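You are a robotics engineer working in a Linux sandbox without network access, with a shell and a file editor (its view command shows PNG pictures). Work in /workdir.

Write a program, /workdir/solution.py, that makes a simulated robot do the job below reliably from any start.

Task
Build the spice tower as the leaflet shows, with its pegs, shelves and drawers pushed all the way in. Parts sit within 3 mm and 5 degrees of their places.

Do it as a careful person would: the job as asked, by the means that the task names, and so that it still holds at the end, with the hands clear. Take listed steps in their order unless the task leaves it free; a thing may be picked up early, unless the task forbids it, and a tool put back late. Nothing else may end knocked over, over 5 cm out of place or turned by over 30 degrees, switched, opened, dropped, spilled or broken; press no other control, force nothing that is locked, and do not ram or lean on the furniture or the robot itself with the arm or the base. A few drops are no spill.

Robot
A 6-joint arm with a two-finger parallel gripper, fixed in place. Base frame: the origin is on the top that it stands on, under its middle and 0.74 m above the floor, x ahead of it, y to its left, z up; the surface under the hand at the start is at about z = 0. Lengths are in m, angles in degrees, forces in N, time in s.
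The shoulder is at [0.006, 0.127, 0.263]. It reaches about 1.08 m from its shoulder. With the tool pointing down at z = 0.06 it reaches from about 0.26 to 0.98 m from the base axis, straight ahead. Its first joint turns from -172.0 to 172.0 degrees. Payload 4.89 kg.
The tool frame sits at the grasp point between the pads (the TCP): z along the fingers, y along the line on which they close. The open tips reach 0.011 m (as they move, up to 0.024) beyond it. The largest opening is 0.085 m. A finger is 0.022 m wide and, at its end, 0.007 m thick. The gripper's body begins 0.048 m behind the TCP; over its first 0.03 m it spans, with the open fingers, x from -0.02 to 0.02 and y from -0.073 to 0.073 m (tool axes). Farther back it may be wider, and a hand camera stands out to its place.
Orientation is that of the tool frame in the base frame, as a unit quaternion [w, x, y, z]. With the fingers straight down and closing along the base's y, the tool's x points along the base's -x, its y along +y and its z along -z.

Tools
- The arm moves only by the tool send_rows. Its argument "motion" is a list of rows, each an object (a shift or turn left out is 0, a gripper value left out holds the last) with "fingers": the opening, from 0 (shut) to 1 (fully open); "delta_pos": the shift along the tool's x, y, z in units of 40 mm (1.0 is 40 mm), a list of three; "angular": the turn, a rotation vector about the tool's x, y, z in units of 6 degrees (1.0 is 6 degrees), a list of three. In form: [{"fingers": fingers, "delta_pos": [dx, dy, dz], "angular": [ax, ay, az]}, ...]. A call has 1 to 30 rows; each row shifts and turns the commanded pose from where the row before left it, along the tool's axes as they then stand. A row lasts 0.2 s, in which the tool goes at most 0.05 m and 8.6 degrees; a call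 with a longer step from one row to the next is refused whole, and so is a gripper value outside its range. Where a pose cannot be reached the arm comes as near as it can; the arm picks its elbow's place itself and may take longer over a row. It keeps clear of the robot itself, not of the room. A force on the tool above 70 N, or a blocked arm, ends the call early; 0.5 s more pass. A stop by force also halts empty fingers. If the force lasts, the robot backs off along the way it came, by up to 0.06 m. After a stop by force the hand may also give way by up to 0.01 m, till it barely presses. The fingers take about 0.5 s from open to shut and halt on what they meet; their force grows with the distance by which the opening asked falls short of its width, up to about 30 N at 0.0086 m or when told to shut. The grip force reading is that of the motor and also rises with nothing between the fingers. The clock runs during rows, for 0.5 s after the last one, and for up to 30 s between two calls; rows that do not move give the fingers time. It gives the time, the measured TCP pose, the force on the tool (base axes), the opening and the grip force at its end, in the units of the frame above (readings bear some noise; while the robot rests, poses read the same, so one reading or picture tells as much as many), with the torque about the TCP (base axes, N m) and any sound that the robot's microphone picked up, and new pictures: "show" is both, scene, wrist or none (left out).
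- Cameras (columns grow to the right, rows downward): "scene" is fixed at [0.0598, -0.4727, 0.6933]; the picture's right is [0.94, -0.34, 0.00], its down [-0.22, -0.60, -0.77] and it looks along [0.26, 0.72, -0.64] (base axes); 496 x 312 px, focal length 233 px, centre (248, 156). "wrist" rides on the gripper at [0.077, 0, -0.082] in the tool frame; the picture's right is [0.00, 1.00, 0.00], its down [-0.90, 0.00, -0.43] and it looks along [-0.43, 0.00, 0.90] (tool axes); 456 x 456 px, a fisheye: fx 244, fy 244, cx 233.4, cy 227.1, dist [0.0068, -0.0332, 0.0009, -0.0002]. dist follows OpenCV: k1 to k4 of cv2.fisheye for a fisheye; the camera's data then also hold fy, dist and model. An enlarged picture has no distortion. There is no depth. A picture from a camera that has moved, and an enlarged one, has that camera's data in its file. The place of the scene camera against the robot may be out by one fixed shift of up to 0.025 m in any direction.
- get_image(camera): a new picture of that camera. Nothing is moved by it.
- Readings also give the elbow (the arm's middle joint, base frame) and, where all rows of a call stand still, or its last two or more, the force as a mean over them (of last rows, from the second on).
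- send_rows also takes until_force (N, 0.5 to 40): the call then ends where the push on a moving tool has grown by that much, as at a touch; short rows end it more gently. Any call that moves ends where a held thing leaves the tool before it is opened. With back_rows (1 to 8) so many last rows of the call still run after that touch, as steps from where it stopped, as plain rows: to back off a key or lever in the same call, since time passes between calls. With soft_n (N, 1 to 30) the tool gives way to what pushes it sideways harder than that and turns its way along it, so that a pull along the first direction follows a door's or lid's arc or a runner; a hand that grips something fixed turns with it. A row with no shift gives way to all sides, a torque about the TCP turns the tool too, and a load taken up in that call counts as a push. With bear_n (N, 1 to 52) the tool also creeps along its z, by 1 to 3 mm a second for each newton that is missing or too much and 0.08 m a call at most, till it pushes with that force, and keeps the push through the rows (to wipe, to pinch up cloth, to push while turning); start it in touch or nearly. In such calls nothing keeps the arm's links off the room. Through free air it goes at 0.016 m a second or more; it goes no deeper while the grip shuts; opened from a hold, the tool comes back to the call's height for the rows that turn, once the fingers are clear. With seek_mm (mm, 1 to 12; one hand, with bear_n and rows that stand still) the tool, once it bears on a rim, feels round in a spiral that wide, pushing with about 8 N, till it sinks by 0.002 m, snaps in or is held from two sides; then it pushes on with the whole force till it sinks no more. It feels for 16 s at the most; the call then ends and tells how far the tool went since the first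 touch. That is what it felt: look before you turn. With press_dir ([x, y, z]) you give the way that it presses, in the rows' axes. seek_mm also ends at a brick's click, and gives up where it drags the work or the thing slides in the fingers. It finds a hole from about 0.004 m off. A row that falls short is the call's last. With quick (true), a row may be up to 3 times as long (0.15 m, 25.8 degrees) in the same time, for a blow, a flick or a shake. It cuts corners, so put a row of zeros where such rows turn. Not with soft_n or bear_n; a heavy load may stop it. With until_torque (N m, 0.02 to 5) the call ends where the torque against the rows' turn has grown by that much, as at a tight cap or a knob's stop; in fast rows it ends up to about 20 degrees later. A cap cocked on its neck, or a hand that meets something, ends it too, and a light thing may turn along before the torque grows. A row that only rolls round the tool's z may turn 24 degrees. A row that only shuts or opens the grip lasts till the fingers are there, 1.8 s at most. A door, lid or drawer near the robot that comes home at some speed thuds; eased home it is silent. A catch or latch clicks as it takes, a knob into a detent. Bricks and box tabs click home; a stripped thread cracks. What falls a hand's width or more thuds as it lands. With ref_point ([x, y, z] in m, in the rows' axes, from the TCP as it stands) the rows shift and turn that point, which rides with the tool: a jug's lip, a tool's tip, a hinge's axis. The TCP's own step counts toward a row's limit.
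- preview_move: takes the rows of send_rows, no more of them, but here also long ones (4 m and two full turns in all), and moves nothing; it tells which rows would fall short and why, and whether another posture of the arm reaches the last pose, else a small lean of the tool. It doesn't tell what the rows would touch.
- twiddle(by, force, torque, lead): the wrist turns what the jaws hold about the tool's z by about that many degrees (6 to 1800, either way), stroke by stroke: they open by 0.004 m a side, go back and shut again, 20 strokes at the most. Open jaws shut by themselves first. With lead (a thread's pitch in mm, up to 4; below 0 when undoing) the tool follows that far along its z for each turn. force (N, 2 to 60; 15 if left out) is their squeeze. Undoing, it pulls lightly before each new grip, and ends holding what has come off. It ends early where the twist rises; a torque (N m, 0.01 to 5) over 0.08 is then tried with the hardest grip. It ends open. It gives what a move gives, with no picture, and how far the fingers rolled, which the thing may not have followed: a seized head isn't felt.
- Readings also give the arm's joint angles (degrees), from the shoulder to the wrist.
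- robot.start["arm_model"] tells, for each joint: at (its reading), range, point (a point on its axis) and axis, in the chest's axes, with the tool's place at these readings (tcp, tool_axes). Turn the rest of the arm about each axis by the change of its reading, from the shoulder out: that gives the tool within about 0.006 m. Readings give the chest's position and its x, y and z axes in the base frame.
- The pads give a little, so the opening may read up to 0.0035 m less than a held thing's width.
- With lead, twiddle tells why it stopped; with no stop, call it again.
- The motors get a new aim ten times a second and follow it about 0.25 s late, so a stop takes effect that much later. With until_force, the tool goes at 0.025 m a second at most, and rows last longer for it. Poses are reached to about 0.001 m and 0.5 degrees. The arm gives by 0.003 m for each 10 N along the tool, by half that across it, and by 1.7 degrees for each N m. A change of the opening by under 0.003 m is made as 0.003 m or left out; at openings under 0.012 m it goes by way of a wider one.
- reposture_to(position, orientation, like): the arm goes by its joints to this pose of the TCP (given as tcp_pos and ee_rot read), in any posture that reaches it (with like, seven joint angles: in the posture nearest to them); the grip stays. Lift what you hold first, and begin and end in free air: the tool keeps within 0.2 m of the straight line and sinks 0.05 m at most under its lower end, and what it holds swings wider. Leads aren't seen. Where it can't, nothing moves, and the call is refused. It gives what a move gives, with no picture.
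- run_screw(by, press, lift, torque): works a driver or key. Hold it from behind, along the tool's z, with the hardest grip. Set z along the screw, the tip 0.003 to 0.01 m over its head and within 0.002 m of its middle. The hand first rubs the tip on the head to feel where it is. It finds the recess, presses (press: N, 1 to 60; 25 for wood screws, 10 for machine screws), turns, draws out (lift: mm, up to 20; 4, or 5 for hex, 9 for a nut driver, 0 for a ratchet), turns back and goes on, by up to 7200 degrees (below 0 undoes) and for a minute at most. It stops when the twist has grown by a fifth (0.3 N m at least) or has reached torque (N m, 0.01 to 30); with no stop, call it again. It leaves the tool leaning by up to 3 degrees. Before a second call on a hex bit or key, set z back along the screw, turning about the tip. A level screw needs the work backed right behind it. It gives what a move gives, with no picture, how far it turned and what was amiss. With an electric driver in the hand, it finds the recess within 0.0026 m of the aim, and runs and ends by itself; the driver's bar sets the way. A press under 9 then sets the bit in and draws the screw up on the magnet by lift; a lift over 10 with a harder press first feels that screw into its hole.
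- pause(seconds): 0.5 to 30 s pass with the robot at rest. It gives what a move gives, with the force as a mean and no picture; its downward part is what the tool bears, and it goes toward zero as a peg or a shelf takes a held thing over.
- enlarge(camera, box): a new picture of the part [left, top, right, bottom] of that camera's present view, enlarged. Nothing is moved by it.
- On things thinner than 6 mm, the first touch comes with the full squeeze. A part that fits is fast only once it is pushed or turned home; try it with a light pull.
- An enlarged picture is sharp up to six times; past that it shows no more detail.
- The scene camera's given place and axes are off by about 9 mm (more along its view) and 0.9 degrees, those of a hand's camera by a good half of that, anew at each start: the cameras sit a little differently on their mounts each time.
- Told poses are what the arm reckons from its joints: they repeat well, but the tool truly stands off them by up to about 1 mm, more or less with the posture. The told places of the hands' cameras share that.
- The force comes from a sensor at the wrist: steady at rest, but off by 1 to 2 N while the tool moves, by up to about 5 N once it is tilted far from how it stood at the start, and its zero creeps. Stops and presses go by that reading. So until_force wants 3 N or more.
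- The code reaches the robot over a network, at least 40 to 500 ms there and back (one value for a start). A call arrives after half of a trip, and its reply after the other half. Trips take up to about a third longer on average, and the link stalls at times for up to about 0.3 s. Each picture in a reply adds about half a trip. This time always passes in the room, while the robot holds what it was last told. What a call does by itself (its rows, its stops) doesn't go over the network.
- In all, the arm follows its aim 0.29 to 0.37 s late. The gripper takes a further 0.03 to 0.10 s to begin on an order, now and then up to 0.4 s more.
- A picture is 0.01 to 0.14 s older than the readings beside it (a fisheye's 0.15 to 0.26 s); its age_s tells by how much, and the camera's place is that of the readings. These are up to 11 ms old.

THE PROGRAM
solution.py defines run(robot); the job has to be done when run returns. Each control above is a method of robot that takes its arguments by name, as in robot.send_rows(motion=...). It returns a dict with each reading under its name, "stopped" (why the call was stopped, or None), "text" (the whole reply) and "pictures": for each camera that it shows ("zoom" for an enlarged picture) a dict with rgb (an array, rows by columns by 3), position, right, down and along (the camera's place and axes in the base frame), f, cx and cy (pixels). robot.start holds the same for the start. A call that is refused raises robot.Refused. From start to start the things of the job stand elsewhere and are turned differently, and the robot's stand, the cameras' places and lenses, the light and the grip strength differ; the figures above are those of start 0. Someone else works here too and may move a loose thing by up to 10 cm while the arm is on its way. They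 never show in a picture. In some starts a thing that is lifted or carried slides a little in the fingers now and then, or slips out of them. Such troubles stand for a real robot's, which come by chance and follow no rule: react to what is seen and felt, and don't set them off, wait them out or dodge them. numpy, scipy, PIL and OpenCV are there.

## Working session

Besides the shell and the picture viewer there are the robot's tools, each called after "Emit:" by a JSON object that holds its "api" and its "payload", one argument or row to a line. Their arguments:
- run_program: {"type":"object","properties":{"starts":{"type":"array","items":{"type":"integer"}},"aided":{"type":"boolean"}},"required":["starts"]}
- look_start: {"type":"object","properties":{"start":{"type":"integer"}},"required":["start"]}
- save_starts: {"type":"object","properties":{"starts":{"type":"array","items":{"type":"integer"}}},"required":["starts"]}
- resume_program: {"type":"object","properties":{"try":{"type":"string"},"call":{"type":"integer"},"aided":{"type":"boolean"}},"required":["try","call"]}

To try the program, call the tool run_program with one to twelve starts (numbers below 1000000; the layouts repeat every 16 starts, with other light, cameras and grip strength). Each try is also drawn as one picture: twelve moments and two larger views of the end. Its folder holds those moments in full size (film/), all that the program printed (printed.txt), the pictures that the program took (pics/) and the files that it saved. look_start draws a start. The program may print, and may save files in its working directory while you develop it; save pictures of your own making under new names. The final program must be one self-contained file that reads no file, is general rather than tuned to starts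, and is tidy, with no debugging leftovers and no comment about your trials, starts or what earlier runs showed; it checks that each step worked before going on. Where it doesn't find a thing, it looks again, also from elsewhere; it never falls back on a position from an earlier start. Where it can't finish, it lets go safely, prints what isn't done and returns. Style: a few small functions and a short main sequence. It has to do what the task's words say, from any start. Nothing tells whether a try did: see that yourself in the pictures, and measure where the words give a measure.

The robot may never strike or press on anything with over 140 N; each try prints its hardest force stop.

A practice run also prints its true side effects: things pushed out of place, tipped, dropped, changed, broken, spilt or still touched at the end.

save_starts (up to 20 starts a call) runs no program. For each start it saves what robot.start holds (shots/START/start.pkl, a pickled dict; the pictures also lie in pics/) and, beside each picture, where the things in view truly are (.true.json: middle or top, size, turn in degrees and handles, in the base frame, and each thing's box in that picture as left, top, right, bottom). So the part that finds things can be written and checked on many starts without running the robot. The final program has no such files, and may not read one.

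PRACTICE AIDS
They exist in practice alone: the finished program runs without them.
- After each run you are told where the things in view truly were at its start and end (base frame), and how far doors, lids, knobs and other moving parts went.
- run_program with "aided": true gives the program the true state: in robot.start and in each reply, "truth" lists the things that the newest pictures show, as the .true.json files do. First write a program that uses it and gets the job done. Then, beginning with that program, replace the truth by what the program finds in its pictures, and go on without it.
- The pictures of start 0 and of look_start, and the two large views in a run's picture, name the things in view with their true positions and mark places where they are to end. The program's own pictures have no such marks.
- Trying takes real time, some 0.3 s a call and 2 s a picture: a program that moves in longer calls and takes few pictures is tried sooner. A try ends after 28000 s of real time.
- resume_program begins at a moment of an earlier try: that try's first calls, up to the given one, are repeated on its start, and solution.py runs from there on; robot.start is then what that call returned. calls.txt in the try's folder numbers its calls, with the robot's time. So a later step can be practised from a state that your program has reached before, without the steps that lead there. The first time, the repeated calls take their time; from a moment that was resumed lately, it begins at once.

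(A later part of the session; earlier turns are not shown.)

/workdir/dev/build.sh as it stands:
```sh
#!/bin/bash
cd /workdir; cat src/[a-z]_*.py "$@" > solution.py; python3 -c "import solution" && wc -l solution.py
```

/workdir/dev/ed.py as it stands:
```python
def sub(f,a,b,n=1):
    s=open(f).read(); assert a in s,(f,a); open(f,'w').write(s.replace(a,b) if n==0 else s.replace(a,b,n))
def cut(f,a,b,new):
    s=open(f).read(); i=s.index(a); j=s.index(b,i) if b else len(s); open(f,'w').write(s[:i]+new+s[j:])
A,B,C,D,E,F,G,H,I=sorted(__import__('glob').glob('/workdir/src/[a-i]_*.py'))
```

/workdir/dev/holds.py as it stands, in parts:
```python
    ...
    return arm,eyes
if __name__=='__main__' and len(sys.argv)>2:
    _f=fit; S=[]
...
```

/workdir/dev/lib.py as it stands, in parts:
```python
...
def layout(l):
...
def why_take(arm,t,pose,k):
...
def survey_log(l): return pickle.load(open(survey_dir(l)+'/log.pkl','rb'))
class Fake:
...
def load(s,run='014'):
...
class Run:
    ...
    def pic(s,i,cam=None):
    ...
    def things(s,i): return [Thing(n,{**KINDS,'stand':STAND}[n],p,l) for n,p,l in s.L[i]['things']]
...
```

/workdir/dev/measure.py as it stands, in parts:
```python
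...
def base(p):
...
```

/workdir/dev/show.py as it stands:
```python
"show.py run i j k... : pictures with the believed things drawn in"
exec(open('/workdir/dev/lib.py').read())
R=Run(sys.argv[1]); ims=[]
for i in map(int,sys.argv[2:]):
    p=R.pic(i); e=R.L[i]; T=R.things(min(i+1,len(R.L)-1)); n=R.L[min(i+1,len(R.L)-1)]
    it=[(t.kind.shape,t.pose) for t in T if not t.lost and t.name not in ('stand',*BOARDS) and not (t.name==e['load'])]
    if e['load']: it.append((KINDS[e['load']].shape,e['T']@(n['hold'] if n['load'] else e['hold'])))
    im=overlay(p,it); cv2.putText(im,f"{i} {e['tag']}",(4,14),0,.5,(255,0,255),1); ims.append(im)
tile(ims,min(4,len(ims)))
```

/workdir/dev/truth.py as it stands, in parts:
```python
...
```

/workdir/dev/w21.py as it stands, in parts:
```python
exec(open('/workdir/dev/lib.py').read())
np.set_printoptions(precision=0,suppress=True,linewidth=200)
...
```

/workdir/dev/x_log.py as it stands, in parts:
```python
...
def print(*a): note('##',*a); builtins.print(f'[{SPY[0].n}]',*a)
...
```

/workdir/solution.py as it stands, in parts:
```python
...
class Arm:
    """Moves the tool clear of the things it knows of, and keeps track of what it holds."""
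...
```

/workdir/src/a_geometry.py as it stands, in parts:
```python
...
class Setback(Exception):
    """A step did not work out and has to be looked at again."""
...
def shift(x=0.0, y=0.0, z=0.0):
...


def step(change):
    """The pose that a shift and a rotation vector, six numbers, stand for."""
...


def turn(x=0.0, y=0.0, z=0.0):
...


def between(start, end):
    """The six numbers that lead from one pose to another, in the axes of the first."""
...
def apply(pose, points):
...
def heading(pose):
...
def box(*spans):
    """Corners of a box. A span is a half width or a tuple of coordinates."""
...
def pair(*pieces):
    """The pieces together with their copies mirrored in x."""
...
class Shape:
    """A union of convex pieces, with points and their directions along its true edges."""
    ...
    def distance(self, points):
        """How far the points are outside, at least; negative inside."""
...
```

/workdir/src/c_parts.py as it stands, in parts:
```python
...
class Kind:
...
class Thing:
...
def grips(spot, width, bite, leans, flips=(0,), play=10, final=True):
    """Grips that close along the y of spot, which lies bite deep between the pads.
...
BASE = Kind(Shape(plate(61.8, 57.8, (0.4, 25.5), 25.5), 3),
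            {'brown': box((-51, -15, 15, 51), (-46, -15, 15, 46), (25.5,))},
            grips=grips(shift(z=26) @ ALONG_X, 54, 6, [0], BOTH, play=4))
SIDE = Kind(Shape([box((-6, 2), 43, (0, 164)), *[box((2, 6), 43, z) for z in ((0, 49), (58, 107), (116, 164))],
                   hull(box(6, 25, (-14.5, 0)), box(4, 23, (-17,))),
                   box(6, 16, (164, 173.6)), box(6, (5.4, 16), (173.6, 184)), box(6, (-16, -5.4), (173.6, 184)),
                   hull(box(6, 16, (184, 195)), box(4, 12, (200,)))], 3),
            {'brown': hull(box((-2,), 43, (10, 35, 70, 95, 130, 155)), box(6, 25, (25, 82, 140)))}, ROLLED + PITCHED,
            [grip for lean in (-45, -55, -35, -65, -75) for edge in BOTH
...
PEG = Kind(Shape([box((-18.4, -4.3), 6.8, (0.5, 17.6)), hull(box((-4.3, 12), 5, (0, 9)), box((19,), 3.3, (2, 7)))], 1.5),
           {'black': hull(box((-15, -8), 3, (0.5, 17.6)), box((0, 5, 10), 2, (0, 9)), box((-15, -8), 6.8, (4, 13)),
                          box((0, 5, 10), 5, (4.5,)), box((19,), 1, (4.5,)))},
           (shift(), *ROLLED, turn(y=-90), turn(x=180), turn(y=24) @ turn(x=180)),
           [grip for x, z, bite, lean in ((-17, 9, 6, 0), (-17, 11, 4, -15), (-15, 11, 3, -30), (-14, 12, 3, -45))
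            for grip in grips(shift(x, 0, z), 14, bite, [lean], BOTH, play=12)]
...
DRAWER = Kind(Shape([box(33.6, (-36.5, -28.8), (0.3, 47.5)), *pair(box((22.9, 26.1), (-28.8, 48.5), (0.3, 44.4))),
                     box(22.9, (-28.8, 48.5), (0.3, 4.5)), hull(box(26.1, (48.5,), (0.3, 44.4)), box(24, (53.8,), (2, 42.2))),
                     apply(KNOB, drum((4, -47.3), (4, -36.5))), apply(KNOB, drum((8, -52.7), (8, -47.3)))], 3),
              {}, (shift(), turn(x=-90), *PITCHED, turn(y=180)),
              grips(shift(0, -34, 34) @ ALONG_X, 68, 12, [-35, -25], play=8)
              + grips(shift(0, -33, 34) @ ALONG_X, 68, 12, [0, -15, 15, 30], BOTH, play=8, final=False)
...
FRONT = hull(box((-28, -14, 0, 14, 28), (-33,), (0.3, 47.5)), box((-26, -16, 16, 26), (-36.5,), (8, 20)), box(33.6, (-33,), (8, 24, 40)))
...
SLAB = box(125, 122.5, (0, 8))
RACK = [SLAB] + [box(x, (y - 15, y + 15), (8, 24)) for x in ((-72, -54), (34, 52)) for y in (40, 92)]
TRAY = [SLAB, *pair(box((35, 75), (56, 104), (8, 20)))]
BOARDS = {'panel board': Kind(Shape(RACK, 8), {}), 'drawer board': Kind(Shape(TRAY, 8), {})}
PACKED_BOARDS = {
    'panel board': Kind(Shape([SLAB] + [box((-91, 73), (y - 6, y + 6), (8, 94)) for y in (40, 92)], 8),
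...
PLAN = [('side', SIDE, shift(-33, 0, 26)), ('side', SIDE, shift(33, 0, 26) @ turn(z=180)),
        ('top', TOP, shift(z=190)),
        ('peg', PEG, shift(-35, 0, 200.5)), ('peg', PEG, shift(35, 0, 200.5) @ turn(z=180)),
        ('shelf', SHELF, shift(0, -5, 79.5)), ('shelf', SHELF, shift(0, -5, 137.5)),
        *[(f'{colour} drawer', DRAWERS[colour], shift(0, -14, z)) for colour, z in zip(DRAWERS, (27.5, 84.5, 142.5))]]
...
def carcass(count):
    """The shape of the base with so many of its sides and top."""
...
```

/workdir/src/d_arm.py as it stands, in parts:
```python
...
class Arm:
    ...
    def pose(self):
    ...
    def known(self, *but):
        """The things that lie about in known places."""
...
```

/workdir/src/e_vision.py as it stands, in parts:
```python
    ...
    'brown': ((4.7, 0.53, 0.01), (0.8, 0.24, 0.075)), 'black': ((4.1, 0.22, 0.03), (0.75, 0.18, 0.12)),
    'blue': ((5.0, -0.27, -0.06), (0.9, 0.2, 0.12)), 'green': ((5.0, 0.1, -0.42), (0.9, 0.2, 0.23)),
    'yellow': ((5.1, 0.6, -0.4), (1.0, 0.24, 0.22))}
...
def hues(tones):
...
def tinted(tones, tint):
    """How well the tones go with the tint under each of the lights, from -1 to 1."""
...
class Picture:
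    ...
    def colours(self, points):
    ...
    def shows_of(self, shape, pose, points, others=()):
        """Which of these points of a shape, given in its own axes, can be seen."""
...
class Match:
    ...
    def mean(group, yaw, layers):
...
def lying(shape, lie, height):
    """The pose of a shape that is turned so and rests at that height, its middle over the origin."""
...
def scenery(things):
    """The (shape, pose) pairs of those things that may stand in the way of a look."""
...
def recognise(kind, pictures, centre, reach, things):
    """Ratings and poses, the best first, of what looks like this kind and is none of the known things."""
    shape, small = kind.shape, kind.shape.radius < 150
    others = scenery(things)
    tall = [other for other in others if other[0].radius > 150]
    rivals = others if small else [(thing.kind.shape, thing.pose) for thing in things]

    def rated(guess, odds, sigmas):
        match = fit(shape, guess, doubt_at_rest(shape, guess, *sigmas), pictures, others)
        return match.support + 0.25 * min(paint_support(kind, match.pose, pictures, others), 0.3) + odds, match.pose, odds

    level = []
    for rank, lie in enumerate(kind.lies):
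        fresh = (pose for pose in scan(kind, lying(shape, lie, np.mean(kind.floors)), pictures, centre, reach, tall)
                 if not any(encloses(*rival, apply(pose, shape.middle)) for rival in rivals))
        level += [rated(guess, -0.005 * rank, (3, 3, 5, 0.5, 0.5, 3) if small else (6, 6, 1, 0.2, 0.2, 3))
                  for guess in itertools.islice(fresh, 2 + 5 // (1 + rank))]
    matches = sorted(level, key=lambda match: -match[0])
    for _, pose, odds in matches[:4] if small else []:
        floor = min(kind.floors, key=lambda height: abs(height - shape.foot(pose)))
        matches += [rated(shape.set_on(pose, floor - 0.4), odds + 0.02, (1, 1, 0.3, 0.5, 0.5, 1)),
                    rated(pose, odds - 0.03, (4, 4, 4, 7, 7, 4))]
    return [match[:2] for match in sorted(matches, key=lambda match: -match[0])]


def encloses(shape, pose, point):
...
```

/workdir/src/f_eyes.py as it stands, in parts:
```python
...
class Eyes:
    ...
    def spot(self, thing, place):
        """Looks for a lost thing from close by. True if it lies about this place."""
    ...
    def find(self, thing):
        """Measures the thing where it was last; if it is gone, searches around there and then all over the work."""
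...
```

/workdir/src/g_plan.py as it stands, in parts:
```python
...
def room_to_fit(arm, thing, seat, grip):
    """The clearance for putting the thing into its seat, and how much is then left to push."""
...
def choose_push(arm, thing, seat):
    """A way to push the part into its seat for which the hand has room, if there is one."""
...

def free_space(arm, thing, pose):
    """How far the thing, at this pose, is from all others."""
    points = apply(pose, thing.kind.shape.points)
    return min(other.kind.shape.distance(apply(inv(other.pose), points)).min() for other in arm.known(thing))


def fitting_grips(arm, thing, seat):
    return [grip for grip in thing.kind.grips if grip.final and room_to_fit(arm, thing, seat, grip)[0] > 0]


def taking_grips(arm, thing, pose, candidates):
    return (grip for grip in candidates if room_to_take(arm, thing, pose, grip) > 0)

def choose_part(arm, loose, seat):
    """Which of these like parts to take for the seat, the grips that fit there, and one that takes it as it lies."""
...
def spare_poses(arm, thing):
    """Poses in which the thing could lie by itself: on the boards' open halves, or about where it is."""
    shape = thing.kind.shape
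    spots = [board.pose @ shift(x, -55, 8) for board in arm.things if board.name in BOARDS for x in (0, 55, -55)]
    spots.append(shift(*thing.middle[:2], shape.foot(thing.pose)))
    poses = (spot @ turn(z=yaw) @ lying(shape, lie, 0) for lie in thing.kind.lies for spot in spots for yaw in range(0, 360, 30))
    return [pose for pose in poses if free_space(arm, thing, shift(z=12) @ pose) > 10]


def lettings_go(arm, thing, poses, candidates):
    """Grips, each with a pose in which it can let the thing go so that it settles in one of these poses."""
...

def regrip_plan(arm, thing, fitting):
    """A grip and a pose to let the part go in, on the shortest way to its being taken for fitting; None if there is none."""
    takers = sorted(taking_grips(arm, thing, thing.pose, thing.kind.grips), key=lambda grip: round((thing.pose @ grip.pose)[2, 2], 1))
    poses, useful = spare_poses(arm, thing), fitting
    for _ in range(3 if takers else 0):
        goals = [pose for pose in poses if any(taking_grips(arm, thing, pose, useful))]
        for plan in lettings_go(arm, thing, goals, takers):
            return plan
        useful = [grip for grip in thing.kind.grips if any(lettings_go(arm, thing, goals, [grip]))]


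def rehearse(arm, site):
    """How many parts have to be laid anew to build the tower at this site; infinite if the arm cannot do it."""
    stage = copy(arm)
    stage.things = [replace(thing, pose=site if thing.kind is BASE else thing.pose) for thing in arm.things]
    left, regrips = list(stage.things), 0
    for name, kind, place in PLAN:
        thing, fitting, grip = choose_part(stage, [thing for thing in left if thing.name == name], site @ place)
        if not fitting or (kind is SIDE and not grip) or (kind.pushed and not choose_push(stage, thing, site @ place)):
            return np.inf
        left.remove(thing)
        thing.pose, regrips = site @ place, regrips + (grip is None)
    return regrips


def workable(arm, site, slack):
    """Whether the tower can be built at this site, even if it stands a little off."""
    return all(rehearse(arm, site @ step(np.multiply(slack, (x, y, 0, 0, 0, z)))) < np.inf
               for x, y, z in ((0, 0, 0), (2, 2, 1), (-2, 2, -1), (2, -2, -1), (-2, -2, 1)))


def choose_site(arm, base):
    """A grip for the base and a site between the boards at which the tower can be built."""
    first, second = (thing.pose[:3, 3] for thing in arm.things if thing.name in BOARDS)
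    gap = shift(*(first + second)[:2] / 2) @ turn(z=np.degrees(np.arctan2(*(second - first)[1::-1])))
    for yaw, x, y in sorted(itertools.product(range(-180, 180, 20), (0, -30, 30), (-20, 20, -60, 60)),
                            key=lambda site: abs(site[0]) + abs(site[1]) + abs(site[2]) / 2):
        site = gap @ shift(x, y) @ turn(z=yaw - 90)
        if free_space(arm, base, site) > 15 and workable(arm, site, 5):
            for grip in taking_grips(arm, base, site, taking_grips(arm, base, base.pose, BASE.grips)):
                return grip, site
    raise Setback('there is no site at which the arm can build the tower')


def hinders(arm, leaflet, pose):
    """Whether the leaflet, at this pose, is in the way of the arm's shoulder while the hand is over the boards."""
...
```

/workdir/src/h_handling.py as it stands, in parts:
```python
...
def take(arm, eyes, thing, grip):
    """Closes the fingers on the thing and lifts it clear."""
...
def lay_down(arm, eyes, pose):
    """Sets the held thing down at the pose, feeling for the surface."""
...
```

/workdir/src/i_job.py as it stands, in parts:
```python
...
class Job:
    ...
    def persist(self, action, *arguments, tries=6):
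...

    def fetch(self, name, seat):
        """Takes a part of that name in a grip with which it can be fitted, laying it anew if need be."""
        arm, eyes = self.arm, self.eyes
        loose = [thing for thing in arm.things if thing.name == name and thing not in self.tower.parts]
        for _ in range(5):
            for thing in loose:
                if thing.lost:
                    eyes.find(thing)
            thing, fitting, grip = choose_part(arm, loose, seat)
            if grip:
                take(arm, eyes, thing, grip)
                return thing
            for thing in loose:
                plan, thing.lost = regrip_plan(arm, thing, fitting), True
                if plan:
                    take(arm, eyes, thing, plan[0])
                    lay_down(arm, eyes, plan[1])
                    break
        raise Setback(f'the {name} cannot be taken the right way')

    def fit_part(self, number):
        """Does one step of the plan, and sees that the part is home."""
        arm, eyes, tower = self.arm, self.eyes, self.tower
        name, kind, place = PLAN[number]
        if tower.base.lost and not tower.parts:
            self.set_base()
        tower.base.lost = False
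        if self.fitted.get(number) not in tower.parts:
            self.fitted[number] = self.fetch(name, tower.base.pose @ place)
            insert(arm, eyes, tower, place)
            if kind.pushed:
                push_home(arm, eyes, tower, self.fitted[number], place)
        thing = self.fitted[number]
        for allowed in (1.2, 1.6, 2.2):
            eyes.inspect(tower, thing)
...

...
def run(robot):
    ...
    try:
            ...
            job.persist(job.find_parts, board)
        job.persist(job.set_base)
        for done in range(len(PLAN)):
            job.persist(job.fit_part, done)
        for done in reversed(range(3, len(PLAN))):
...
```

```bash
cd /workdir && python - <<'E'
exec(open('dev/ed.py').read())
sub(I,"""                    lay_down(arm, eyes, plan[1])
                    break
""","""                    lay_down(arm, eyes, plan[1])
                    break
            else:
                break
""")
E
cat > dev/t10.py <<'E'
"t10.py n_random layout... : dry run of the whole plan incl. regrips"
exec(open('/workdir/dev/lib.py').read())
import os
np.set_printoptions(precision=0,suppress=True,linewidth=200)
def settle(kind,pose):
    lie=max(kind.lies,key=lambda l:l[2,:3]@pose[2,:3]); R=(pose@inv(lie))
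    return shift(*apply(pose,kind.shape.middle)[:2],0)@turn(z=heading(R))@lying(kind.shape,lie,8)
def chain(arm,loose,seat):
    out=[]
    for _ in range(5):
        t,fitting,g=choose_part(arm,loose,seat)
        if g: return t,out+[f'G{t.kind.grips.index(g)}']
        for t in loose:
            p=regrip_plan(arm,t,fitting)
            if p: t.pose=settle(t.kind,p[1]); out.append(f'r{t.kind.grips.index(p[0])}'); break
        else: break
    return loose[0],out+['NONE']
def staged(l):
    arm=Arm(Fake(l)); T=layout(l); T.sort(key=lambda t:t.name!='panel board'); arm.things+=T; g={t.name:t for t in T}
    home=g['leaflet'].pose
    for d in (0,80,-80,100,-100,140,-140,180,-180):
        if not hinders(arm,g['leaflet'],home@shift(y=20*(d!=0))@shift(d)): break
    g['leaflet'].pose=home@shift(d); b=g['base']; f=f'/tmp/site{l}.pkl'
    if not os.path.exists(f): pickle.dump(b.pose if workable(arm,b.pose,3) else choose_site(arm,b)[1],open(f,'wb'))
    b.pose=pickle.load(open(f,'rb'))
    return arm,T,g
if __name__=='__main__' and len(sys.argv)>2:
  rng=np.random.default_rng(1)
  for l in map(int,sys.argv[2:]):
    arm,T,g=staged(l); t0=time.time(); left=list(T); out=[]; extra=[]
    for n,(name,kind,place) in enumerate(PLAN):
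        seat=g['base'].pose@place; loose=[t for t in left if t.name==name]
        for k in range(int(sys.argv[1]) if n in (1,4,8) else 0):
            t=loose[0]; keep=t.pose
            for _ in range(50):
                li=rng.integers(len(kind.lies)) if kind is not SIDE else 2+rng.integers(2); f=rng.uniform(0,.7); xy=keep[:2,3]*(1-f)+f*seat[:2,3]+rng.normal(0,35,2)
                onb=any(encloses(b.kind.shape,b.pose,np.r_[xy,4]) for b in T if b.name in BOARDS)
                t.pose=shift(*xy)@turn(z=rng.uniform(0,360))@lying(kind.shape,kind.lies[li],8*onb)
                if free_space(arm,t,shift(z=9-8*onb)@t.pose)>0.5: break
            t1=time.time(); d=norm(xy-seat[:2,3]); extra.append(f'{name[:2]}{li}@{d:.0f}:'+''.join(chain(arm,[t],seat)[1])+f'({time.time()-t1:.0f}s)'); t.pose=keep
        t,c=chain(arm,loose,seat); out.append(name[:2]+':'+''.join(c)); left.remove(t); t.pose=seat
    print(l,*out,round(time.time()-t0),*extra,flush=True)
E
rm -f /tmp/site*.pkl; python dev/t10.py 0 0 1 2 3 4 5 6 7 > /tmp/a.txt 2>&1 & python dev/t10.py 0 8 9 10 11 12 13 14 15 > /tmp/b.txt 2>&1; wait; cat /tmp/a.txt /tmp/b.txt
```

```text
0 si:G0 si:G6 to:G0 pe:G0 pe:NONE sh:G1 sh:G1 gr:r2G0 ye:G1 bl:G1 7
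1 si:G2 si:G6 to:G6 pe:G0 pe:G1 sh:G1 sh:G1 gr:G1 ye:G1 bl:G1 1
2 si:G0 si:G2 to:G0 pe:G0 pe:r22G0 sh:G1 sh:G1 gr:r2G0 ye:r22G0 bl:G1 11
3 si:G0 si:G2 to:G0 pe:G0 pe:NONE sh:G1 sh:G1 gr:r2G0 ye:NONE bl:G1 12
4 si:G0 si:G2 to:G0 pe:G0 pe:G0 sh:G1 sh:G1 gr:r2G0 ye:r8G0 bl:G1 8
5 si:G0 si:G2 to:G0 pe:G0 pe:G1 sh:G1 sh:G0 gr:G1 ye:r2G0 bl:G1 6
6 si:G0 si:G6 to:G0 pe:G1 pe:G0 sh:G1 sh:G1 gr:r2G0 ye:G0 bl:r2G0 8
7 si:G0 si:G6 to:G0 pe:G0 pe:G0 sh:G1 sh:G1 gr:r2G0 ye:r14G0 bl:G1 10
8 si:G0 si:G6 to:G0 pe:G0 pe:NONE sh:G1 sh:G1 gr:G1 ye:r2G0 bl:G1 7
9 si:G2 si:G8 to:G0 pe:G0 pe:NONE sh:G1 sh:G1 gr:G1 ye:r2G0 bl:G1 8
10 si:G0 si:G6 to:G0 pe:G1 pe:r27G0 sh:G1 sh:G1 gr:G1 ye:G0 bl:G1 3
11 si:G0 si:G2 to:r16G0 pe:G0 pe:G0 sh:G2 sh:G0 gr:G1 ye:r2G1 bl:G1 7
12 si:G0 si:G2 to:G10 pe:G0 pe:G0 sh:G2 sh:G1 gr:G1 ye:G0 bl:G0 1
13 si:G0 si:G6 to:G0 pe:G0 pe:G0 sh:G2 sh:G1 gr:G1 ye:r2G0 bl:G1 5
14 si:G0 si:G6 to:G0 pe:G0 pe:r24G0 sh:G2 sh:G1 gr:r2G0 ye:r2G0 bl:G1 10
15 si:G0 si:G0 to:G0 pe:G0 pe:G0 sh:G1 sh:G1 gr:r2G0 ye:r6G0 bl:r2G0 13
```

```bash
cd /workdir && python - <<'E'
exec(open('dev/ed.py').read())
cut(G,"def rehearse","def choose_site",'''def rehearse(arm, site):
    """Whether the arm has room to take every part and to fit it, with the tower at this site."""
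    stage = copy(arm)
    stage.things = [replace(thing, pose=site if thing.kind is BASE else thing.pose) for thing in arm.things]
    left = list(stage.things)
    for name, kind, place in PLAN:
        thing, fitting, grip = choose_part(stage, [thing for thing in left if thing.name == name], site @ place)
        within_reach = grip or (kind is not SIDE and any(taking_grips(stage, thing, thing.pose, kind.grips)))
        if not fitting or not within_reach or (kind.pushed and not choose_push(stage, thing, site @ place)):
            return False
        left.remove(thing)
        thing.pose = site @ place
    return True


def workable(arm, site, slack):
    """Whether the tower can be built at this site, even if it stands a little off."""
    return all(rehearse(arm, site @ step(np.multiply(slack, (x, y, 0, 0, 0, z))))
               for x, y, z in ((0, 0, 0), (2, 2, 1), (-2, 2, -1), (2, -2, -1), (-2, -2, 1)))


''')
E
cat > dev/w22.py <<'E'
exec(open('/workdir/dev/t10.py').read())
arm,T,g=staged(3); t=g['yellow drawer']; print(t.pose.round(2),[(u.name,apply(inv(t.pose),u.middle).round()) for u in T if norm(u.middle-t.middle)<160])
print([why_take(arm,t,t.pose,k) for k in t.kind.grips[:12]])
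print([x for x in survey_log(3)[-1]['truth'] if 'yellow' in x['name']] if 'truth' in survey_log(3)[-1] else survey_log(3)[-1].keys())
E
python dev/w22.py; rm /tmp/site{0,3,8,9}.pkl; timeout 500 python dev/t10.py 0 0 8 > /tmp/a.txt 2>&1 & timeout 500 python dev/t10.py 0 9 > /tmp/b.txt 2>&1; wait; cat /tmp/a.txt /tmp/b.txt
```

```text
[[   1.    0.    0.  856.]
 [  -0.    1.    0. -589.]
 [   0.    0.    1.    4.]
 [   0.    0.    0.    1.]] [('green drawer', array([-157.,  -25.,   28.])), ('yellow drawer', array([ 0.,  1., 24.]))]
['0:ik[(3, 0)]', '0:ik[(3, 0)]', '0:ik[(3, 0)]', '0:ik[(3, 0)]', '0:ik[(3, 0)]', '0:ik[(3, 0)]', '0:ik[(3, 0)]', '0:ik[(3, 0)]', '0:ik[(3, 0)]', '0:ik[(3, 0)]', '0:ik[(3, 0)]', '0:ik[(3, 0)]']
[{'name': 'yellow spice drawer', 'centre': [0.856, -0.589, 0.028], 'size': [0.068, 0.108, 0.048], 'yaw': -29.0, 'tilt': 9, 'foot_top_z': [-0.001, 0.058]}]
Traceback (most recent call last):
  File "/workdir/dev/t10.py", line 30, in <module>
    arm,T,g=staged(l); t0=time.time(); left=list(T); out=[]; extra=[]
            ~~~~~~^^^
  File "/workdir/dev/t10.py", line 24, in staged
    if not os.path.exists(f): pickle.dump(b.pose if workable(arm,b.pose,3) else choose_site(arm,b)[1],open(f,'wb'))
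                                                                                ~~~~~~~~~~~^^^^^^^
  File "/workdir/src/g_plan.py", line 133, in choose_site
    raise Setback('there is no site at which the arm can build the tower')
Setback: there is no site at which the arm can build the tower
Traceback (most recent call last):
  File "/workdir/dev/t10.py", line 30, in <module>
    arm,T,g=staged(l); t0=time.time(); left=list(T); out=[]; extra=[]
            ~~~~~~^^^
  File "/workdir/dev/t10.py", line 24, in staged
    if not os.path.exists(f): pickle.dump(b.pose if workable(arm,b.pose,3) else choose_site(arm,b)[1],open(f,'wb'))
                                                                                ~~~~~~~~~~~^^^^^^^
  File "/workdir/src/g_plan.py", line 133, in choose_site
    raise Setback('there is no site at which the arm can build the tower')
Setback: there is no site at which the arm can build the tower
```

```bash
cd /workdir && python - <<'E'
exec(open('dev/ed.py').read())
cut(G,"def regrip_plan","def rehearse",'''def takers(arm, thing):
    """All grips that take the thing as it lies, the most upright first."""
    return sorted(taking_grips(arm, thing, thing.pose, thing.kind.grips), key=lambda grip: round((thing.pose @ grip.pose)[2, 2], 1))


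def regrip_plan(arm, thing, candidates, fitting):
    """One of the grips and a pose to let the part go in, on the shortest way to a fitting grip; None if there is none."""
    poses, useful = spare_poses(arm, thing), fitting
    for _ in range(3 if candidates else 0):
        goals = [pose for pose in poses if any(taking_grips(arm, thing, pose, useful))]
        for plan in lettings_go(arm, thing, goals, candidates):
            return plan
        useful = [grip for grip in thing.kind.grips if any(lettings_go(arm, thing, goals, [grip]))]


def staged(arm, things):
    """A stand-in for the arm that has to keep clear of these things."""
    stage = copy(arm)
    stage.things = things
    return stage


''')
sub(G,'''"""Whether the arm has room to take every part and to fit it, with the tower at this site."""
    stage = copy(arm)
    stage.things = [replace(thing, pose=site if thing.kind is BASE else thing.pose) for thing in arm.things]
''','''"""Whether the arm has room to fit every part, with the tower at this site."""
    stage = staged(arm, [replace(thing, pose=site if thing.kind is BASE else thing.pose) for thing in arm.things])
''')
sub(G,"""        within_reach = grip or (kind is not SIDE and any(taking_grips(stage, thing, thing.pose, kind.grips)))
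        if not fitting or not within_reach or (""","""        if not fitting or (kind is SIDE and not grip) or (""")
sub(G,"""    stage = copy(arm)
    stage.things = [replace(thing, pose=pose) if thing is leaflet else thing for thing in arm.things]
""","""    stage = staged(arm, [replace(thing, pose=pose) if thing is leaflet else thing for thing in arm.things])
""")
cut(I,"    def fetch(","    def fit_part",'''    def lay_anew(self, thing, fitting, stage):
        """Moves or turns a part so that it comes nearer to being taken for fitting. False if there is no way."""
        plan, thing.lost = regrip_plan(stage, thing, takers(self.arm, thing), fitting), True
        if plan:
            take(self.arm, self.eyes, thing, plan[0])
            lay_down(self.arm, self.eyes, plan[1])
        return bool(plan)

    def clear_site(self):
        """Moves the parts that the hand could not get at once the tower stands."""
        arm, site = self.arm, self.tower.base.pose
        stage = staged(arm, arm.things + [Thing('tower', Kind(carcass(3), {}), site)])
        for (name, kind, place), thing in itertools.product(PLAN[3:], arm.things):
            if thing.name == name:
                if thing.lost:
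                    self.eyes.find(thing)
                if not takers(stage, thing) and takers(arm, thing):
                    self.lay_anew(thing, fitting_grips(stage, thing, site @ place), stage)

    def fetch(self, name, seat):
        """Takes a part of that name in a grip with which it can be fitted, laying it anew if need be."""
        arm, eyes = self.arm, self.eyes
        loose = [thing for thing in arm.things if thing.name == name and thing not in self.tower.parts]
        for _ in range(5):
            for thing in loose:
                if thing.lost:
                    eyes.find(thing)
            thing, fitting, grip = choose_part(arm, loose, seat)
            if grip:
                take(arm, eyes, thing, grip)
                return thing
            if not any(self.lay_anew(thing, fitting, arm) for thing in loose):
                break
        raise Setback(f'the {name} cannot be taken the right way')

''')
sub(I,"        job.persist(job.set_base)\n","        job.persist(job.set_base)\n        job.persist(job.clear_site)\n")
sub('dev/t10.py',"regrip_plan(arm,t,fitting)","regrip_plan(arm,t,takers(arm,t),fitting)")
sub('dev/t10.py',"staged(l)","setup(l)",0)
sub('dev/t10.py',"    for n,(name,kind,place) in enumerate(PLAN):","""    site=g['base'].pose; stage=staged(arm, arm.things + [Thing('tower', Kind(carcass(3), {}), site)])
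    for (name,kind,place),t in itertools.product(PLAN[3:],T):
        if t.name==name and not takers(stage,t) and takers(arm,t):
            p=regrip_plan(stage,t,takers(arm,t),fitting_grips(stage,t,site@place)); out.append(f"early {name} {p and kind.grips.index(p[0])}")
            if p: t.pose=settle(kind,p[1])
    for n,(name,kind,place) in enumerate(PLAN):""")
sub('dev/lib.py',"    return T\ndef why(","""    if l==3: [t for t in T if 'yellow' in t.name][0].pose=shift(856,-589,4)@turn(z=-29)
    return T
def why(""")
E
rm -f /tmp/site{0,3,8,9}.pkl; timeout 550 python dev/t10.py 0 0 8 2 14 > /tmp/a.txt 2>&1 & timeout 550 python dev/t10.py 0 9 3 10 1 > /tmp/b.txt 2>&1; wait; cat /tmp/a.txt /tmp/b.txt
```

```text
0 early peg 95 si:G0 si:G6 to:G0 pe:G0 pe:G0 sh:G1 sh:G1 gr:r2G0 ye:G1 bl:G1 11
8 early peg 40 si:G0 si:G6 to:G0 pe:G0 pe:r95G0 sh:G1 sh:G1 gr:G1 ye:r2G0 bl:G1 14
2 early peg 26 si:G0 si:G2 to:G0 pe:G0 pe:G0 sh:G1 sh:G1 gr:r2G0 ye:r22G0 bl:G1 12
14 si:G0 si:G6 to:G0 pe:G0 pe:r24G0 sh:G2 sh:G1 gr:r2G0 ye:r2G0 bl:G1 12
9 early peg 40 si:G2 si:G8 to:G0 pe:G0 pe:r95G1 sh:G1 sh:G1 gr:G1 ye:r2G0 bl:G1 19
3 early peg 95 early yellow drawer 16 si:G0 si:G2 to:G0 pe:G2 pe:NONE sh:G1 sh:G1 gr:r2G1 ye:r3G0 bl:G1 21
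10 si:G0 si:G6 to:G0 pe:G1 pe:r27G0 sh:G1 sh:G1 gr:G1 ye:G0 bl:G1 6
1 si:G2 si:G6 to:G6 pe:G0 pe:G1 sh:G1 sh:G1 gr:G1 ye:G1 bl:G1 2
```

```bash
cd /workdir && cat > dev/w22.py <<'E'
exec(open('/workdir/dev/t10.py').read())
arm,T,g=setup(3); site=g['base'].pose; print(between(g['panel board'].pose,site))
stage=staged(arm, arm.things + [Thing('tower', Kind(carcass(3), {}), site)])
for t in T:
    if t.name=='peg':
        print(t.middle,[PEG.grips.index(k) for k in takers(arm,t)],[PEG.grips.index(k) for k in takers(stage,t)],[why_take(stage,t,t.pose,k) for k in PEG.grips[:8]])
        fit4=fitting_grips(stage,t,site@PLAN[4][2]); print([PEG.grips.index(k) for k in fit4],[PEG.grips.index(k) for k in fitting_grips(stage,t,site@PLAN[3][2])])
        P=spare_poses(stage,t); print(len(P),len([p for p in P if any(taking_grips(stage,t,p,fit4))]))
E
python dev/w22.py
```

```text
[247.  33.   0.   0.   0. 106.]
[ 351. -454.    7.] [94, 95] [] ['0:table-64', '0:table-64', '0:table-64', '0:table-64', '0:table-64', '0:table-64', '0:table-64', '0:table-64']
[0, 1, 2, 3, 4, 5] [0, 1, 2, 3, 5]
203 24
[ 321. -553.   17.] [0, 1, 2, 3, 24, 25, 88, 89, 4, 5, 22, 23, 26] [0, 1, 2, 3, 24, 25, 88, 89, 4, 5, 22, 23, 26] ['ok', 'ok', 'ok', 'ok', 'ok', 'ok', '0:zone-162', '0:zone-162']
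[0, 1, 2, 3, 4, 5] [0, 1, 2, 3, 5]
264 36
```

```bash
cd /workdir && python - <<'E'
exec(open('dev/ed.py').read())
sub(G,'''"""Poses in which the thing could lie by itself: on the boards' open halves, or about where it is."""''','''"""Poses in which the thing could lie, on the boards' open halves or about where it is; the roomiest first."""''')
sub(G,"""    return [pose for pose in poses if free_space(arm, thing, shift(z=12) @ pose) > 10]
""","""    spaces = [(min(free_space(arm, thing, pose), 50) // 10, pose) for pose in poses]
    return [pose for space, pose in sorted(spaces, key=lambda entry: -entry[0]) if space > 0]
""")
sub(G,'''    """How far the thing, at this pose, is from all others."""
    points = apply(pose, thing.kind.shape.points)
    return min(other.kind.shape.distance(apply(inv(other.pose), points)).min() for other in arm.known(thing))
''','''    """How far the thing, at this pose, is from all others but the slab that it lies on."""
    points = apply(pose, thing.kind.shape.points)
    obstacles = [(RACKS[other.name] if other.name in BOARDS and thing.kind is not BASE else other.kind.shape, other.pose)
                 for other in arm.known(thing)]
    return min(shape.distance(apply(inv(place), points)).min() for shape, place in obstacles)
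''')
sub(G,"""    spots = [board.pose @ shift(x, -55, 8) for board in arm.things if board.name in BOARDS for x in (0, 55, -55)]
""","""    spots = [board.pose @ shift(x, -55, 8) for board in arm.things if board.name in BOARDS for x in (0, 55, -55)]
    spots.sort(key=lambda spot: norm(spot[:3, 3] - thing.middle) // 200)
""")
cut(C,"RACK = [SLAB]","PACKED_BOARDS","""RACKS = {'panel board': Shape([box(x, (y - 15, y + 15), (8, 24)) for x in ((-72, -54), (34, 52)) for y in (40, 92)], 8),
         'drawer board': Shape(pair(box((35, 75), (56, 104), (8, 20))), 8)}
BOARDS = {name: Kind(Shape([SLAB, *rack.pieces], 8), {}) for name, rack in RACKS.items()}
""")
E
timeout 570 python dev/t10.py 2 0 8 2 14 4 > /tmp/a.txt 2>&1 & timeout 570 python dev/t10.py 2 9 3 10 1 5 > /tmp/b.txt 2>&1; wait; cat /tmp/a.txt /tmp/b.txt
```

```text
0 early peg 95 si:G0 si:G6 to:G0 pe:G0 pe:G0 sh:G1 sh:G1 gr:r2G0 ye:G1 bl:G1 53 si2@311:NONE(4s) si3@258:NONE(3s) pe1@97:r94G0(4s) pe4@240:r103r95G0(15s) ye1@258:r36G0(4s) ye1@229:r36G0(5s)
8 early peg 40 si:G0 si:G6 to:G0 pe:G0 pe:r95G0 sh:G1 sh:G1 gr:G1 ye:r2G1 bl:G1 73 si2@130:NONE(3s) si3@127:NONE(3s) pe3@172:r32r31G0(17s) pe2@176:r82G0(4s) ye4@353:r64r58G0(18s) ye0@211:r2G1(5s)
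2 early peg 26 si:G0 si:G2 to:G0 pe:G0 pe:G0 sh:G1 sh:G1 gr:r2G1 ye:r22G1 bl:G1 64 si3@147:NONE(5s) si3@175:NONE(4s) pe3@79:r34r31G1(15s) pe0@146:G0(0s) ye4@421:NONE(3s) ye2@316:r54r48G0(19s)
14 si:G0 si:G6 to:G0 pe:G0 pe:r24G0 sh:G2 sh:G1 gr:r2G0 ye:r2G0 bl:G1 69 si3@173:G12(0s) si3@182:NONE(3s) pe3@95:r63r31G0(17s) pe0@137:G0(0s) ye2@274:r54r48G0(19s) ye3@261:r44r38G0(13s)
4 si:G0 si:G2 to:G0 pe:G0 pe:G0 sh:G1 sh:G1 gr:r2G0 ye:r8G0 bl:G1 36 si2@249:NONE(3s) si2@254:NONE(3s) pe2@79:r83G0(3s) pe3@172:r32r31G0(11s) ye2@398:NONE(3s) ye2@359:r48G0(4s)
9 early peg 40 si:G2 si:G8 to:G0 pe:G0 pe:r95G1 sh:G1 sh:G1 gr:G1 ye:r2G0 bl:G1 47 si2@319:NONE(3s) si2@154:NONE(2s) pe4@122:NONE(2s) pe1@100:NONE(2s) ye0@356:r2G0(4s) ye2@399:r49G0(6s)
3 early peg 95 early yellow drawer 16 si:G0 si:G2 to:G0 pe:G0 pe:NONE sh:G1 sh:G1 gr:r2G0 ye:G0 bl:G1 70 si2@316:NONE(3s) si2@222:NONE(4s) pe5@105:NONE(3s) pe4@140:NONE(28s) ye4@156:r58G0(5s) ye4@137:NONE(4s)
10 si:G0 si:G6 to:G0 pe:G1 pe:r27G0 sh:G1 sh:G1 gr:G1 ye:G0 bl:G1 27 si3@176:NONE(3s) si3@143:NONE(3s) pe0@180:G0(0s) pe2@53:NONE(3s) ye1@268:r28G0(6s) ye3@351:r40G0(5s)
1 si:G2 si:G6 to:G6 pe:G0 pe:G1 sh:G1 sh:G1 gr:G1 ye:G1 bl:G1 40 si2@173:NONE(4s) si3@171:NONE(3s) pe0@177:G0(0s) pe3@161:r31G0(5s) ye3@381:r40G0(4s) ye4@250:r64r60G0(19s)
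5 si:G0 si:G2 to:G0 pe:G0 pe:G1 sh:G1 sh:G0 gr:G1 ye:r2G1 bl:G1 35 si2@115:NONE(3s) si2@321:NONE(3s) pe2@171:r82G0(4s) pe3@105:NONE(2s) ye0@316:r2G1(7s) ye3@322:r40G0(6s)
```

```bash
cd /workdir && cat > dev/w22.py <<'E'
exec(open('/workdir/dev/t10.py').read())
arm,T,g=setup(4); site=g['base'].pose
S=[t for t in T if t.name=='side']; S[0].pose=site@PLAN[0][2]; t=S[1]
print([round(room_to_fit(arm,t,site@PLAN[1][2],k)[0]) if room_to_fit(arm,t,site@PLAN[1][2],k)[0]>-1e9 else None for k in SIDE.grips[10:]])
print([why(arm,site@PLAN[1][2]@k.pose,k.opening,t) for k in SIDE.grips[10:]])
for li in (2,3):
  for yaw in (0,90,180):
    t.pose=shift(300,-560)@turn(z=yaw)@lying(SIDE.shape,SIDE.lies[li],8); arm.things=[u for u in arm.things if u.name not in('top','peg')]
    print(li,yaw,[why_take(arm,t,t.pose,k) for k in SIDE.grips[10:] if (t.pose@k.pose)[2,2]<-.3])
arm,T,g=setup(3); site=g['base'].pose
stage=staged(arm, arm.things + [Thing('tower', Kind(carcass(3), {}), site)])
for (name,kind,place),t in itertools.product(PLAN[3:],T):
    if t.name==name and not takers(stage,t) and takers(arm,t):
        p=regrip_plan(stage,t,takers(arm,t),fitting_grips(stage,t,site@place)); t.pose=settle(kind,p[1]); print(name,t.middle)
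for t,pl in zip([t for t in T if t.name=='side']+[g['top']],PLAN): t.pose=site@pl[2]
for t in T:
    if t.name=='peg': print(t.middle,[why_take(arm,t,t.pose,k) for k in PEG.grips[:4]])
E
python dev/w22.py
```

```text
[-1, None, 5, None, None, None, -11, -11, 32, 32, None, None]
['side-1', 'ik[(6, 175)]', '', 'ik[(6, 173)]', 'ik[(3, 0)]', 'ik[(3, 0), (6, -178)]', 'leaflet-11', 'leaflet-11', '', '', 'ik[(4, 297), (6, -176)]', 'ik[(4, 297)]']
2 0 ['0:side-22', '0:side-22', '0:side-31', '0:side-31', 'ok', 'ok']
2 90 ['0:leaflet-9', '0:leaflet-9', '0:stand-11,leaflet-62', '0:stand-11,leaflet-62', 'ok', 'ok']
2 180 ['ok', 'ok', '0:zone-126', '0:zone-126', '0:side-21', '0:side-21']
3 0 ['ok', 'ok', '0:zone-126', '0:zone-126', '0:side-21', '0:side-21']
3 90 ['0:ik[(6, -173)]', 'ok', '0:ik[(6, -175)]', '0:leaflet-17', '0:panel board-1', '0:panel board-1']
3 180 ['0:side-22', '0:side-22', '0:side-31', '0:side-31', 'ok', 'ok']
peg [ 265. -535.   17.]
yellow drawer [ 265. -535.   32.]
[ 265. -535.   17.] ['0:yellow drawer-4', '0:yellow drawer-4', '0:yellow drawer-4', '0:yellow drawer-4']
[ 321. -553.   17.] ['ok', 'ok', 'ok', 'ok']
```

```bash
cd /workdir && python - <<'E'
exec(open('dev/ed.py').read())
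cut(G,"def free_space","def fitting_grips",'''def free_space(arm, thing, pose):
    """How far the thing, at this pose, is from all others; only the base may not lie on a board."""
    own, gaps = thing.kind.shape, []
    for other in arm.known(thing):
        shape = RACKS[other.name] if other.name in BOARDS and thing.kind is not BASE else other.kind.shape
        theirs = apply(inv(pose) @ other.pose, shape.points)
        gaps += [shape.distance(apply(inv(other.pose) @ pose, own.points)).min(),
                 norm(theirs - theirs.clip(own.low, own.high), axis=1).min()]
    return min(gaps)


''')
E
python dev/t10.py 0 3 & python dev/spots.py 019_start0 019_start10 019_start9 019_start14; wait
```

```text
3 early peg 95 early yellow drawer None si:G0 si:G2 to:G0 pe:G0 pe:G0 sh:G1 sh:G1 gr:r2G0 ye:NONE bl:G1 27
019_start0 TRUE top 54/9 | side 55/8(d53 t0@15) 53/9 | peg 49/7 50/7 49/7 56/5 | shelf 53/9 45/8 | blue d 46/7 | green  41/6 | yellow 42/8 | base 49/8 59/7 
   FALSE peg 1/-5
019_start10 TRUE top 55/10 | side 53/9 53/9 | peg 60/8 31/6(d8 t154@21) 40/5(d1 t7@27) | shelf 33/-2 52/2 | blue d 34/-1 26/-2 34/1 | green  41/3 | yellow 40/4 | base 50/9 53/9 
   FALSE peg 22/-0 | blue d -4/-10
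019_start9 TRUE top 55/10 41/10 | side 52/8 48/9 | peg 59/6 58/2 58/5 | shelf 47/3 50/6 | blue d 42/2 | green  44/8 | yellow 50/9 | base 50/10 55/9 62/9 
   FALSE peg 20/8
019_start14 TRUE top 54/10 54/10 | side 53/9 51/7 | peg 53/10 54/8 55/8 | shelf 52/7 49/8 | blue d 51/5 | green  46/9 | yellow 42/4 | base 50/10 54/9 
   FALSE 
```

```bash
cd /workdir && python - <<'E'
exec(open('dev/ed.py').read())
sub(G,"board.pose @ shift(x, -55, 8) for board in arm.things if board.name in BOARDS for x in (0, 55, -55)]","board.pose @ shift(x, -58, 8) for board in arm.things if board.name in BOARDS for x in (25, -25, 72, -72)]")
E
python dev/t10.py 0 3; python dev/show.py 019_start10 34 35 20 21
```

```text
3 early peg 95 early yellow drawer None si:G0 si:G2 to:G0 pe:G0 pe:G0 sh:G1 sh:G1 gr:r2G0 ye:NONE bl:G1 37
```

View /workdir/view/a.png

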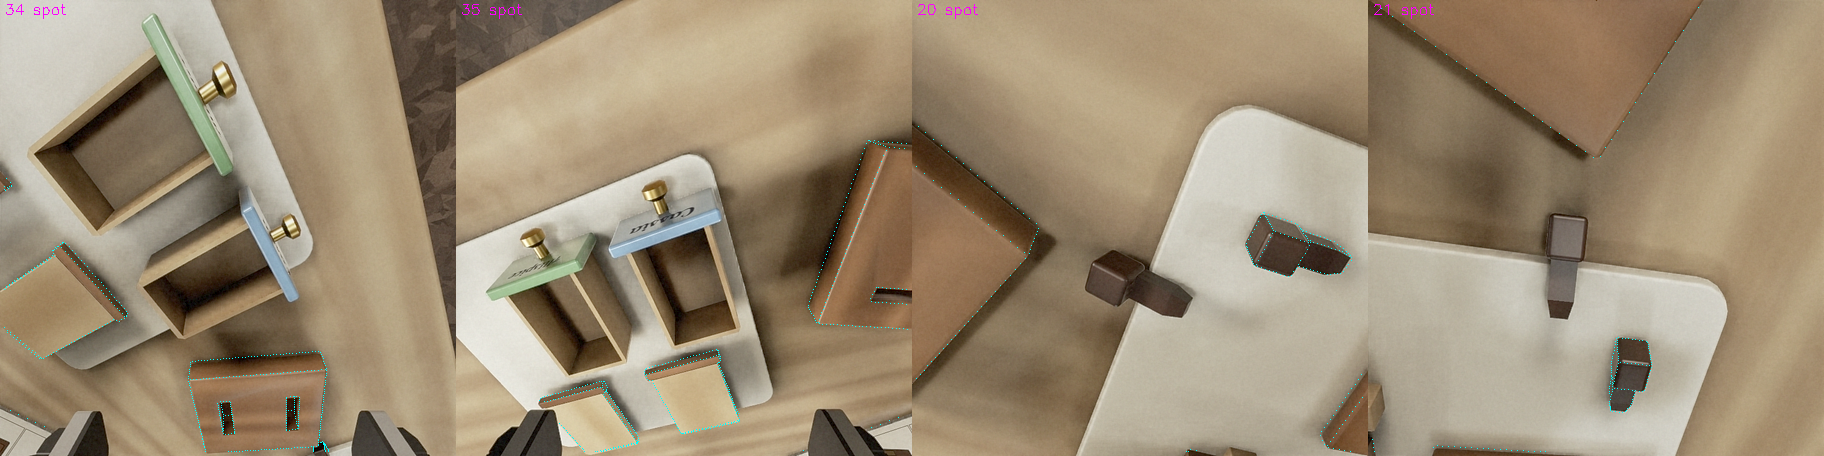

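```bash
cd /workdir && cat > dev/w23.py <<'E'
exec(open('/workdir/dev/lib.py').read())
for d in "017_start4 019_start0 019_start1 019_start5 019_start9 019_start10 019_start14".split():
    R=Run(d); T=R.things(min(75,len(R.L)-1)); out=[]
    for n in ('blue','green','yellow'):
        t=[t for t in T if n in t.name][0]; H=[]; S=[]
        for i in range(75):
            if R.L[i]['tag']!='spot': continue
            p=R.pic(i); s=p.shows_of(t.kind.shape,t.pose,FRONT,scenery([u for u in T if u is not t]))
            if s.sum()>5: c=p.colours(apply(t.pose,FRONT))[s]; H.append(np.median(hues(c),0)); S.append(tinted(c,n).mean(1).max())
        out.append(f"{n} {np.min(H,0)}{np.max(H,0)} {np.round(min(S),1)}")
    print(d[4:],*out)
E
python dev/w23.py; cat > dev/w22.py <<'E'
exec(open('/workdir/dev/t10.py').read())
arm,T,g=setup(3); site=g['base'].pose; t=g['yellow drawer']
stage=staged(arm, arm.things + [Thing('tower', Kind(carcass(3), {}), site)])
K=takers(arm,t); print([DRAWER.grips.index(k) for k in K],[why_take(stage,t,t.pose,k) for k in K],apply(inv(g['drawer board'].pose),t.middle))
E
python dev/w22.py
```

```text
[16, 17] ['0:tower-31', '0:tower-31'] [ 155. -100.   28.]Traceback (most recent call last):
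  File "/workdir/dev/w23.py", line 10, in <module>
    out.append(f"{n} {np.min(H,0)}{np.max(H,0)} {np.round(min(S),1)}")
                      ~~~~~~^^^^^
    return _wrapreduction(a, np.minimum, 'min', axis, None, out,
                          keepdims=keepdims, initial=initial, where=where)
    return ufunc.reduce(obj, axis, dtype, out, **passkwargs)
           ~~~~~~~~~~~~^^^^^^^^^^^^^^^^^^^^^^^^^^^^^^^^^^^^^
ValueError: zero-size array to reduction operation minimum which has no identity
```

```bash
cd /workdir && sed -i 's/for i in range(75):/for i in range(min(90,len(R.L))):/; s/        out.append(f"{n} {np.min/        if H: out.append(f"{n} {np.min/' dev/w23.py && python dev/w23.py; cat >> dev/w22.py <<'E'
print([why_take(arm,t,t.pose,k) for k in DRAWER.grips if (t.pose@k.pose)[2,2]<-.35])
P=spare_poses(stage,t); fit=fitting_grips(stage,t,site@PLAN[8][2]); print(len(P),len(fit),len([p for p in P if p[2,2]>.9]),len([p for p in P if any(taking_grips(stage,t,p,fit))]),len(list(lettings_go(stage,t,P,K))))
E
python dev/w22.py
```

```text
start4 green [ 5.    0.05 -0.47][ 5.52  0.15 -0.09] -0.30000001192092896
start0 blue [ 5.15 -0.38 -0.07][ 5.23 -0.3  -0.05] 0.5 green [ 5.13  0.03 -0.5 ][ 5.26  0.08 -0.4 ] 0.5 yellow [ 5.09  0.46 -0.35][ 5.3   0.54 -0.32] 0.30000001192092896
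start1 blue [ 5.03 -0.26 -0.04][ 5.35 -0.1   0.02] 0.30000001192092896 green [ 5.15  0.08 -0.38][ 5.31  0.11 -0.21] 0.30000001192092896 yellow [ 5.27  0.06 -0.26][ 5.63  0.46 -0.05] -0.20000000298023224
start5 blue [ 4.91 -0.18 -0.04][ 5.29  0.04 -0.02] 0.0 green [ 4.69  0.1  -0.34][ 5.29  0.23 -0.15] 0.10000000149011612 yellow [ 4.9   0.37 -0.31][ 5.29  0.69 -0.16] -0.20000000298023224
start9 blue [ 4.89 -0.28 -0.06][ 5.39  0.07 -0.04] -0.20000000298023224 green [ 5.06  0.12 -0.49][ 5.17  0.2  -0.19] 0.699999988079071 yellow [ 4.9   0.66 -0.38][ 4.91  0.74 -0.33] 0.800000011920929
start10 blue [ 5.01 -0.24 -0.07][ 5.24  0.1  -0.03] -0.20000000298023224 green [ 4.87  0.03 -0.53][ 5.36  0.17 -0.09] -0.10000000149011612 yellow [ 4.89  0.54 -0.37][ 5.22  0.59 -0.23] 0.20000000298023224
start14 blue [ 4.97 -0.36 -0.08][ 5.45 -0.03 -0.03] 0.4000000059604645 green [ 5.14  0.04 -0.51][ 5.33  0.17 -0.29] 0.6000000238418579 yellow [ 4.9   0.43 -0.42][ 5.19  0.54 -0.23] 0.10000000149011612
[16, 17] ['0:tower-31', '0:tower-31'] [ 155. -100.   28.]
['0:ik[(3, 0)]', '0:ik[(3, 0)]', '0:ik[(3, 0)]', '0:ik[(3, 0)]', '0:ik[(3, 0)]', '0:ik[(3, 0)]', '0:ik[(3, 0)]', '0:ik[(3, 0)]', '0:ik[(3, 0)]', '0:ik[(3, 0)]', '0:ik[(3, 0)]', '0:ik[(3, 0)]', '0:leaflet-21', '0:leaflet-21', '0:ik[(3, 0)]', '0:ik[(3, 0)]', 'ok', 'ok', '0:ik[(3, 0)]', '0:ik[(3, 0)]', '0:ik[(3, 0)]', '0:ik[(3, 0)]', '0:ik[(3, 0)]', '0:ik[(3, 0)]', '0:ik[(3, 0)]', '0:ik[(3, 0)]', '0:ik[(3, 0)]', '0:ik[(3, 0)]', '0:ik[(3, 0)]', '0:ik[(3, 0)]', '0:ik[(3, 0)]', '0:ik[(3, 0)]', '0:ik[(3, 0)]', '0:ik[(3, 0)]', '0:ik[(3, 0)]', '0:ik[(3, 0)]']
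88 2 14 5 4
```

```bash
cd /workdir && python - <<'E'
exec(open('dev/ed.py').read())
sub(E,"'blue': ((5.0, -0.27, -0.06), (0.9, 0.2, 0.12))","'blue': ((5.0, -0.2, -0.05), (0.9, 0.25, 0.09))")
sub(E,"""    for _, pose, odds in matches[:4] if small else []:
""","""    for _, pose, odds in matches[:4] + level[:2] if small else []:
""")
sub(E,"""rated(pose, odds - 0.03, (4, 4, 4, 7, 7, 4))]""","""rated(pose, odds - 0.03, (4, 4, 4, 6, 6, 4)), rated(pose, odds - 0.04, (4, 4, 4, 15, 15, 6))]""")
E
python dev/spots.py 019_start10 019_start1 & python dev/spots.py 019_start5; wait; dev/build.sh dev/x_log.py
```

```text
019_start5 TRUE top 55/9 | side 48/9 49/8 | peg 54/9 53/9 | shelf 48/8 48/6 | blue d 44/10 | green  41/6 | yellow 42/8 46/6 | base 54/10 52/8 
   FALSE 
019_start10 TRUE top 55/10 | side 53/9 53/9 | peg 60/8 44/6(d2 t5@21) 43/5(d2 t4@27) | shelf 33/-2 52/2 | blue d 43/7 38/6 40/6 | green  41/3 | yellow 40/4 | base 50/9 53/9 
   FALSE peg 22/-0 | blue d 17/5
019_start1 TRUE top 52/8 | side 57/6 52/9 | peg 51/7 57/8 63/9 | shelf 53/9 58/4 | blue d 44/9 | green  44/6 | yellow 48/5 | base 50/8 54/7 
   FALSE 
1590 solution.py
```

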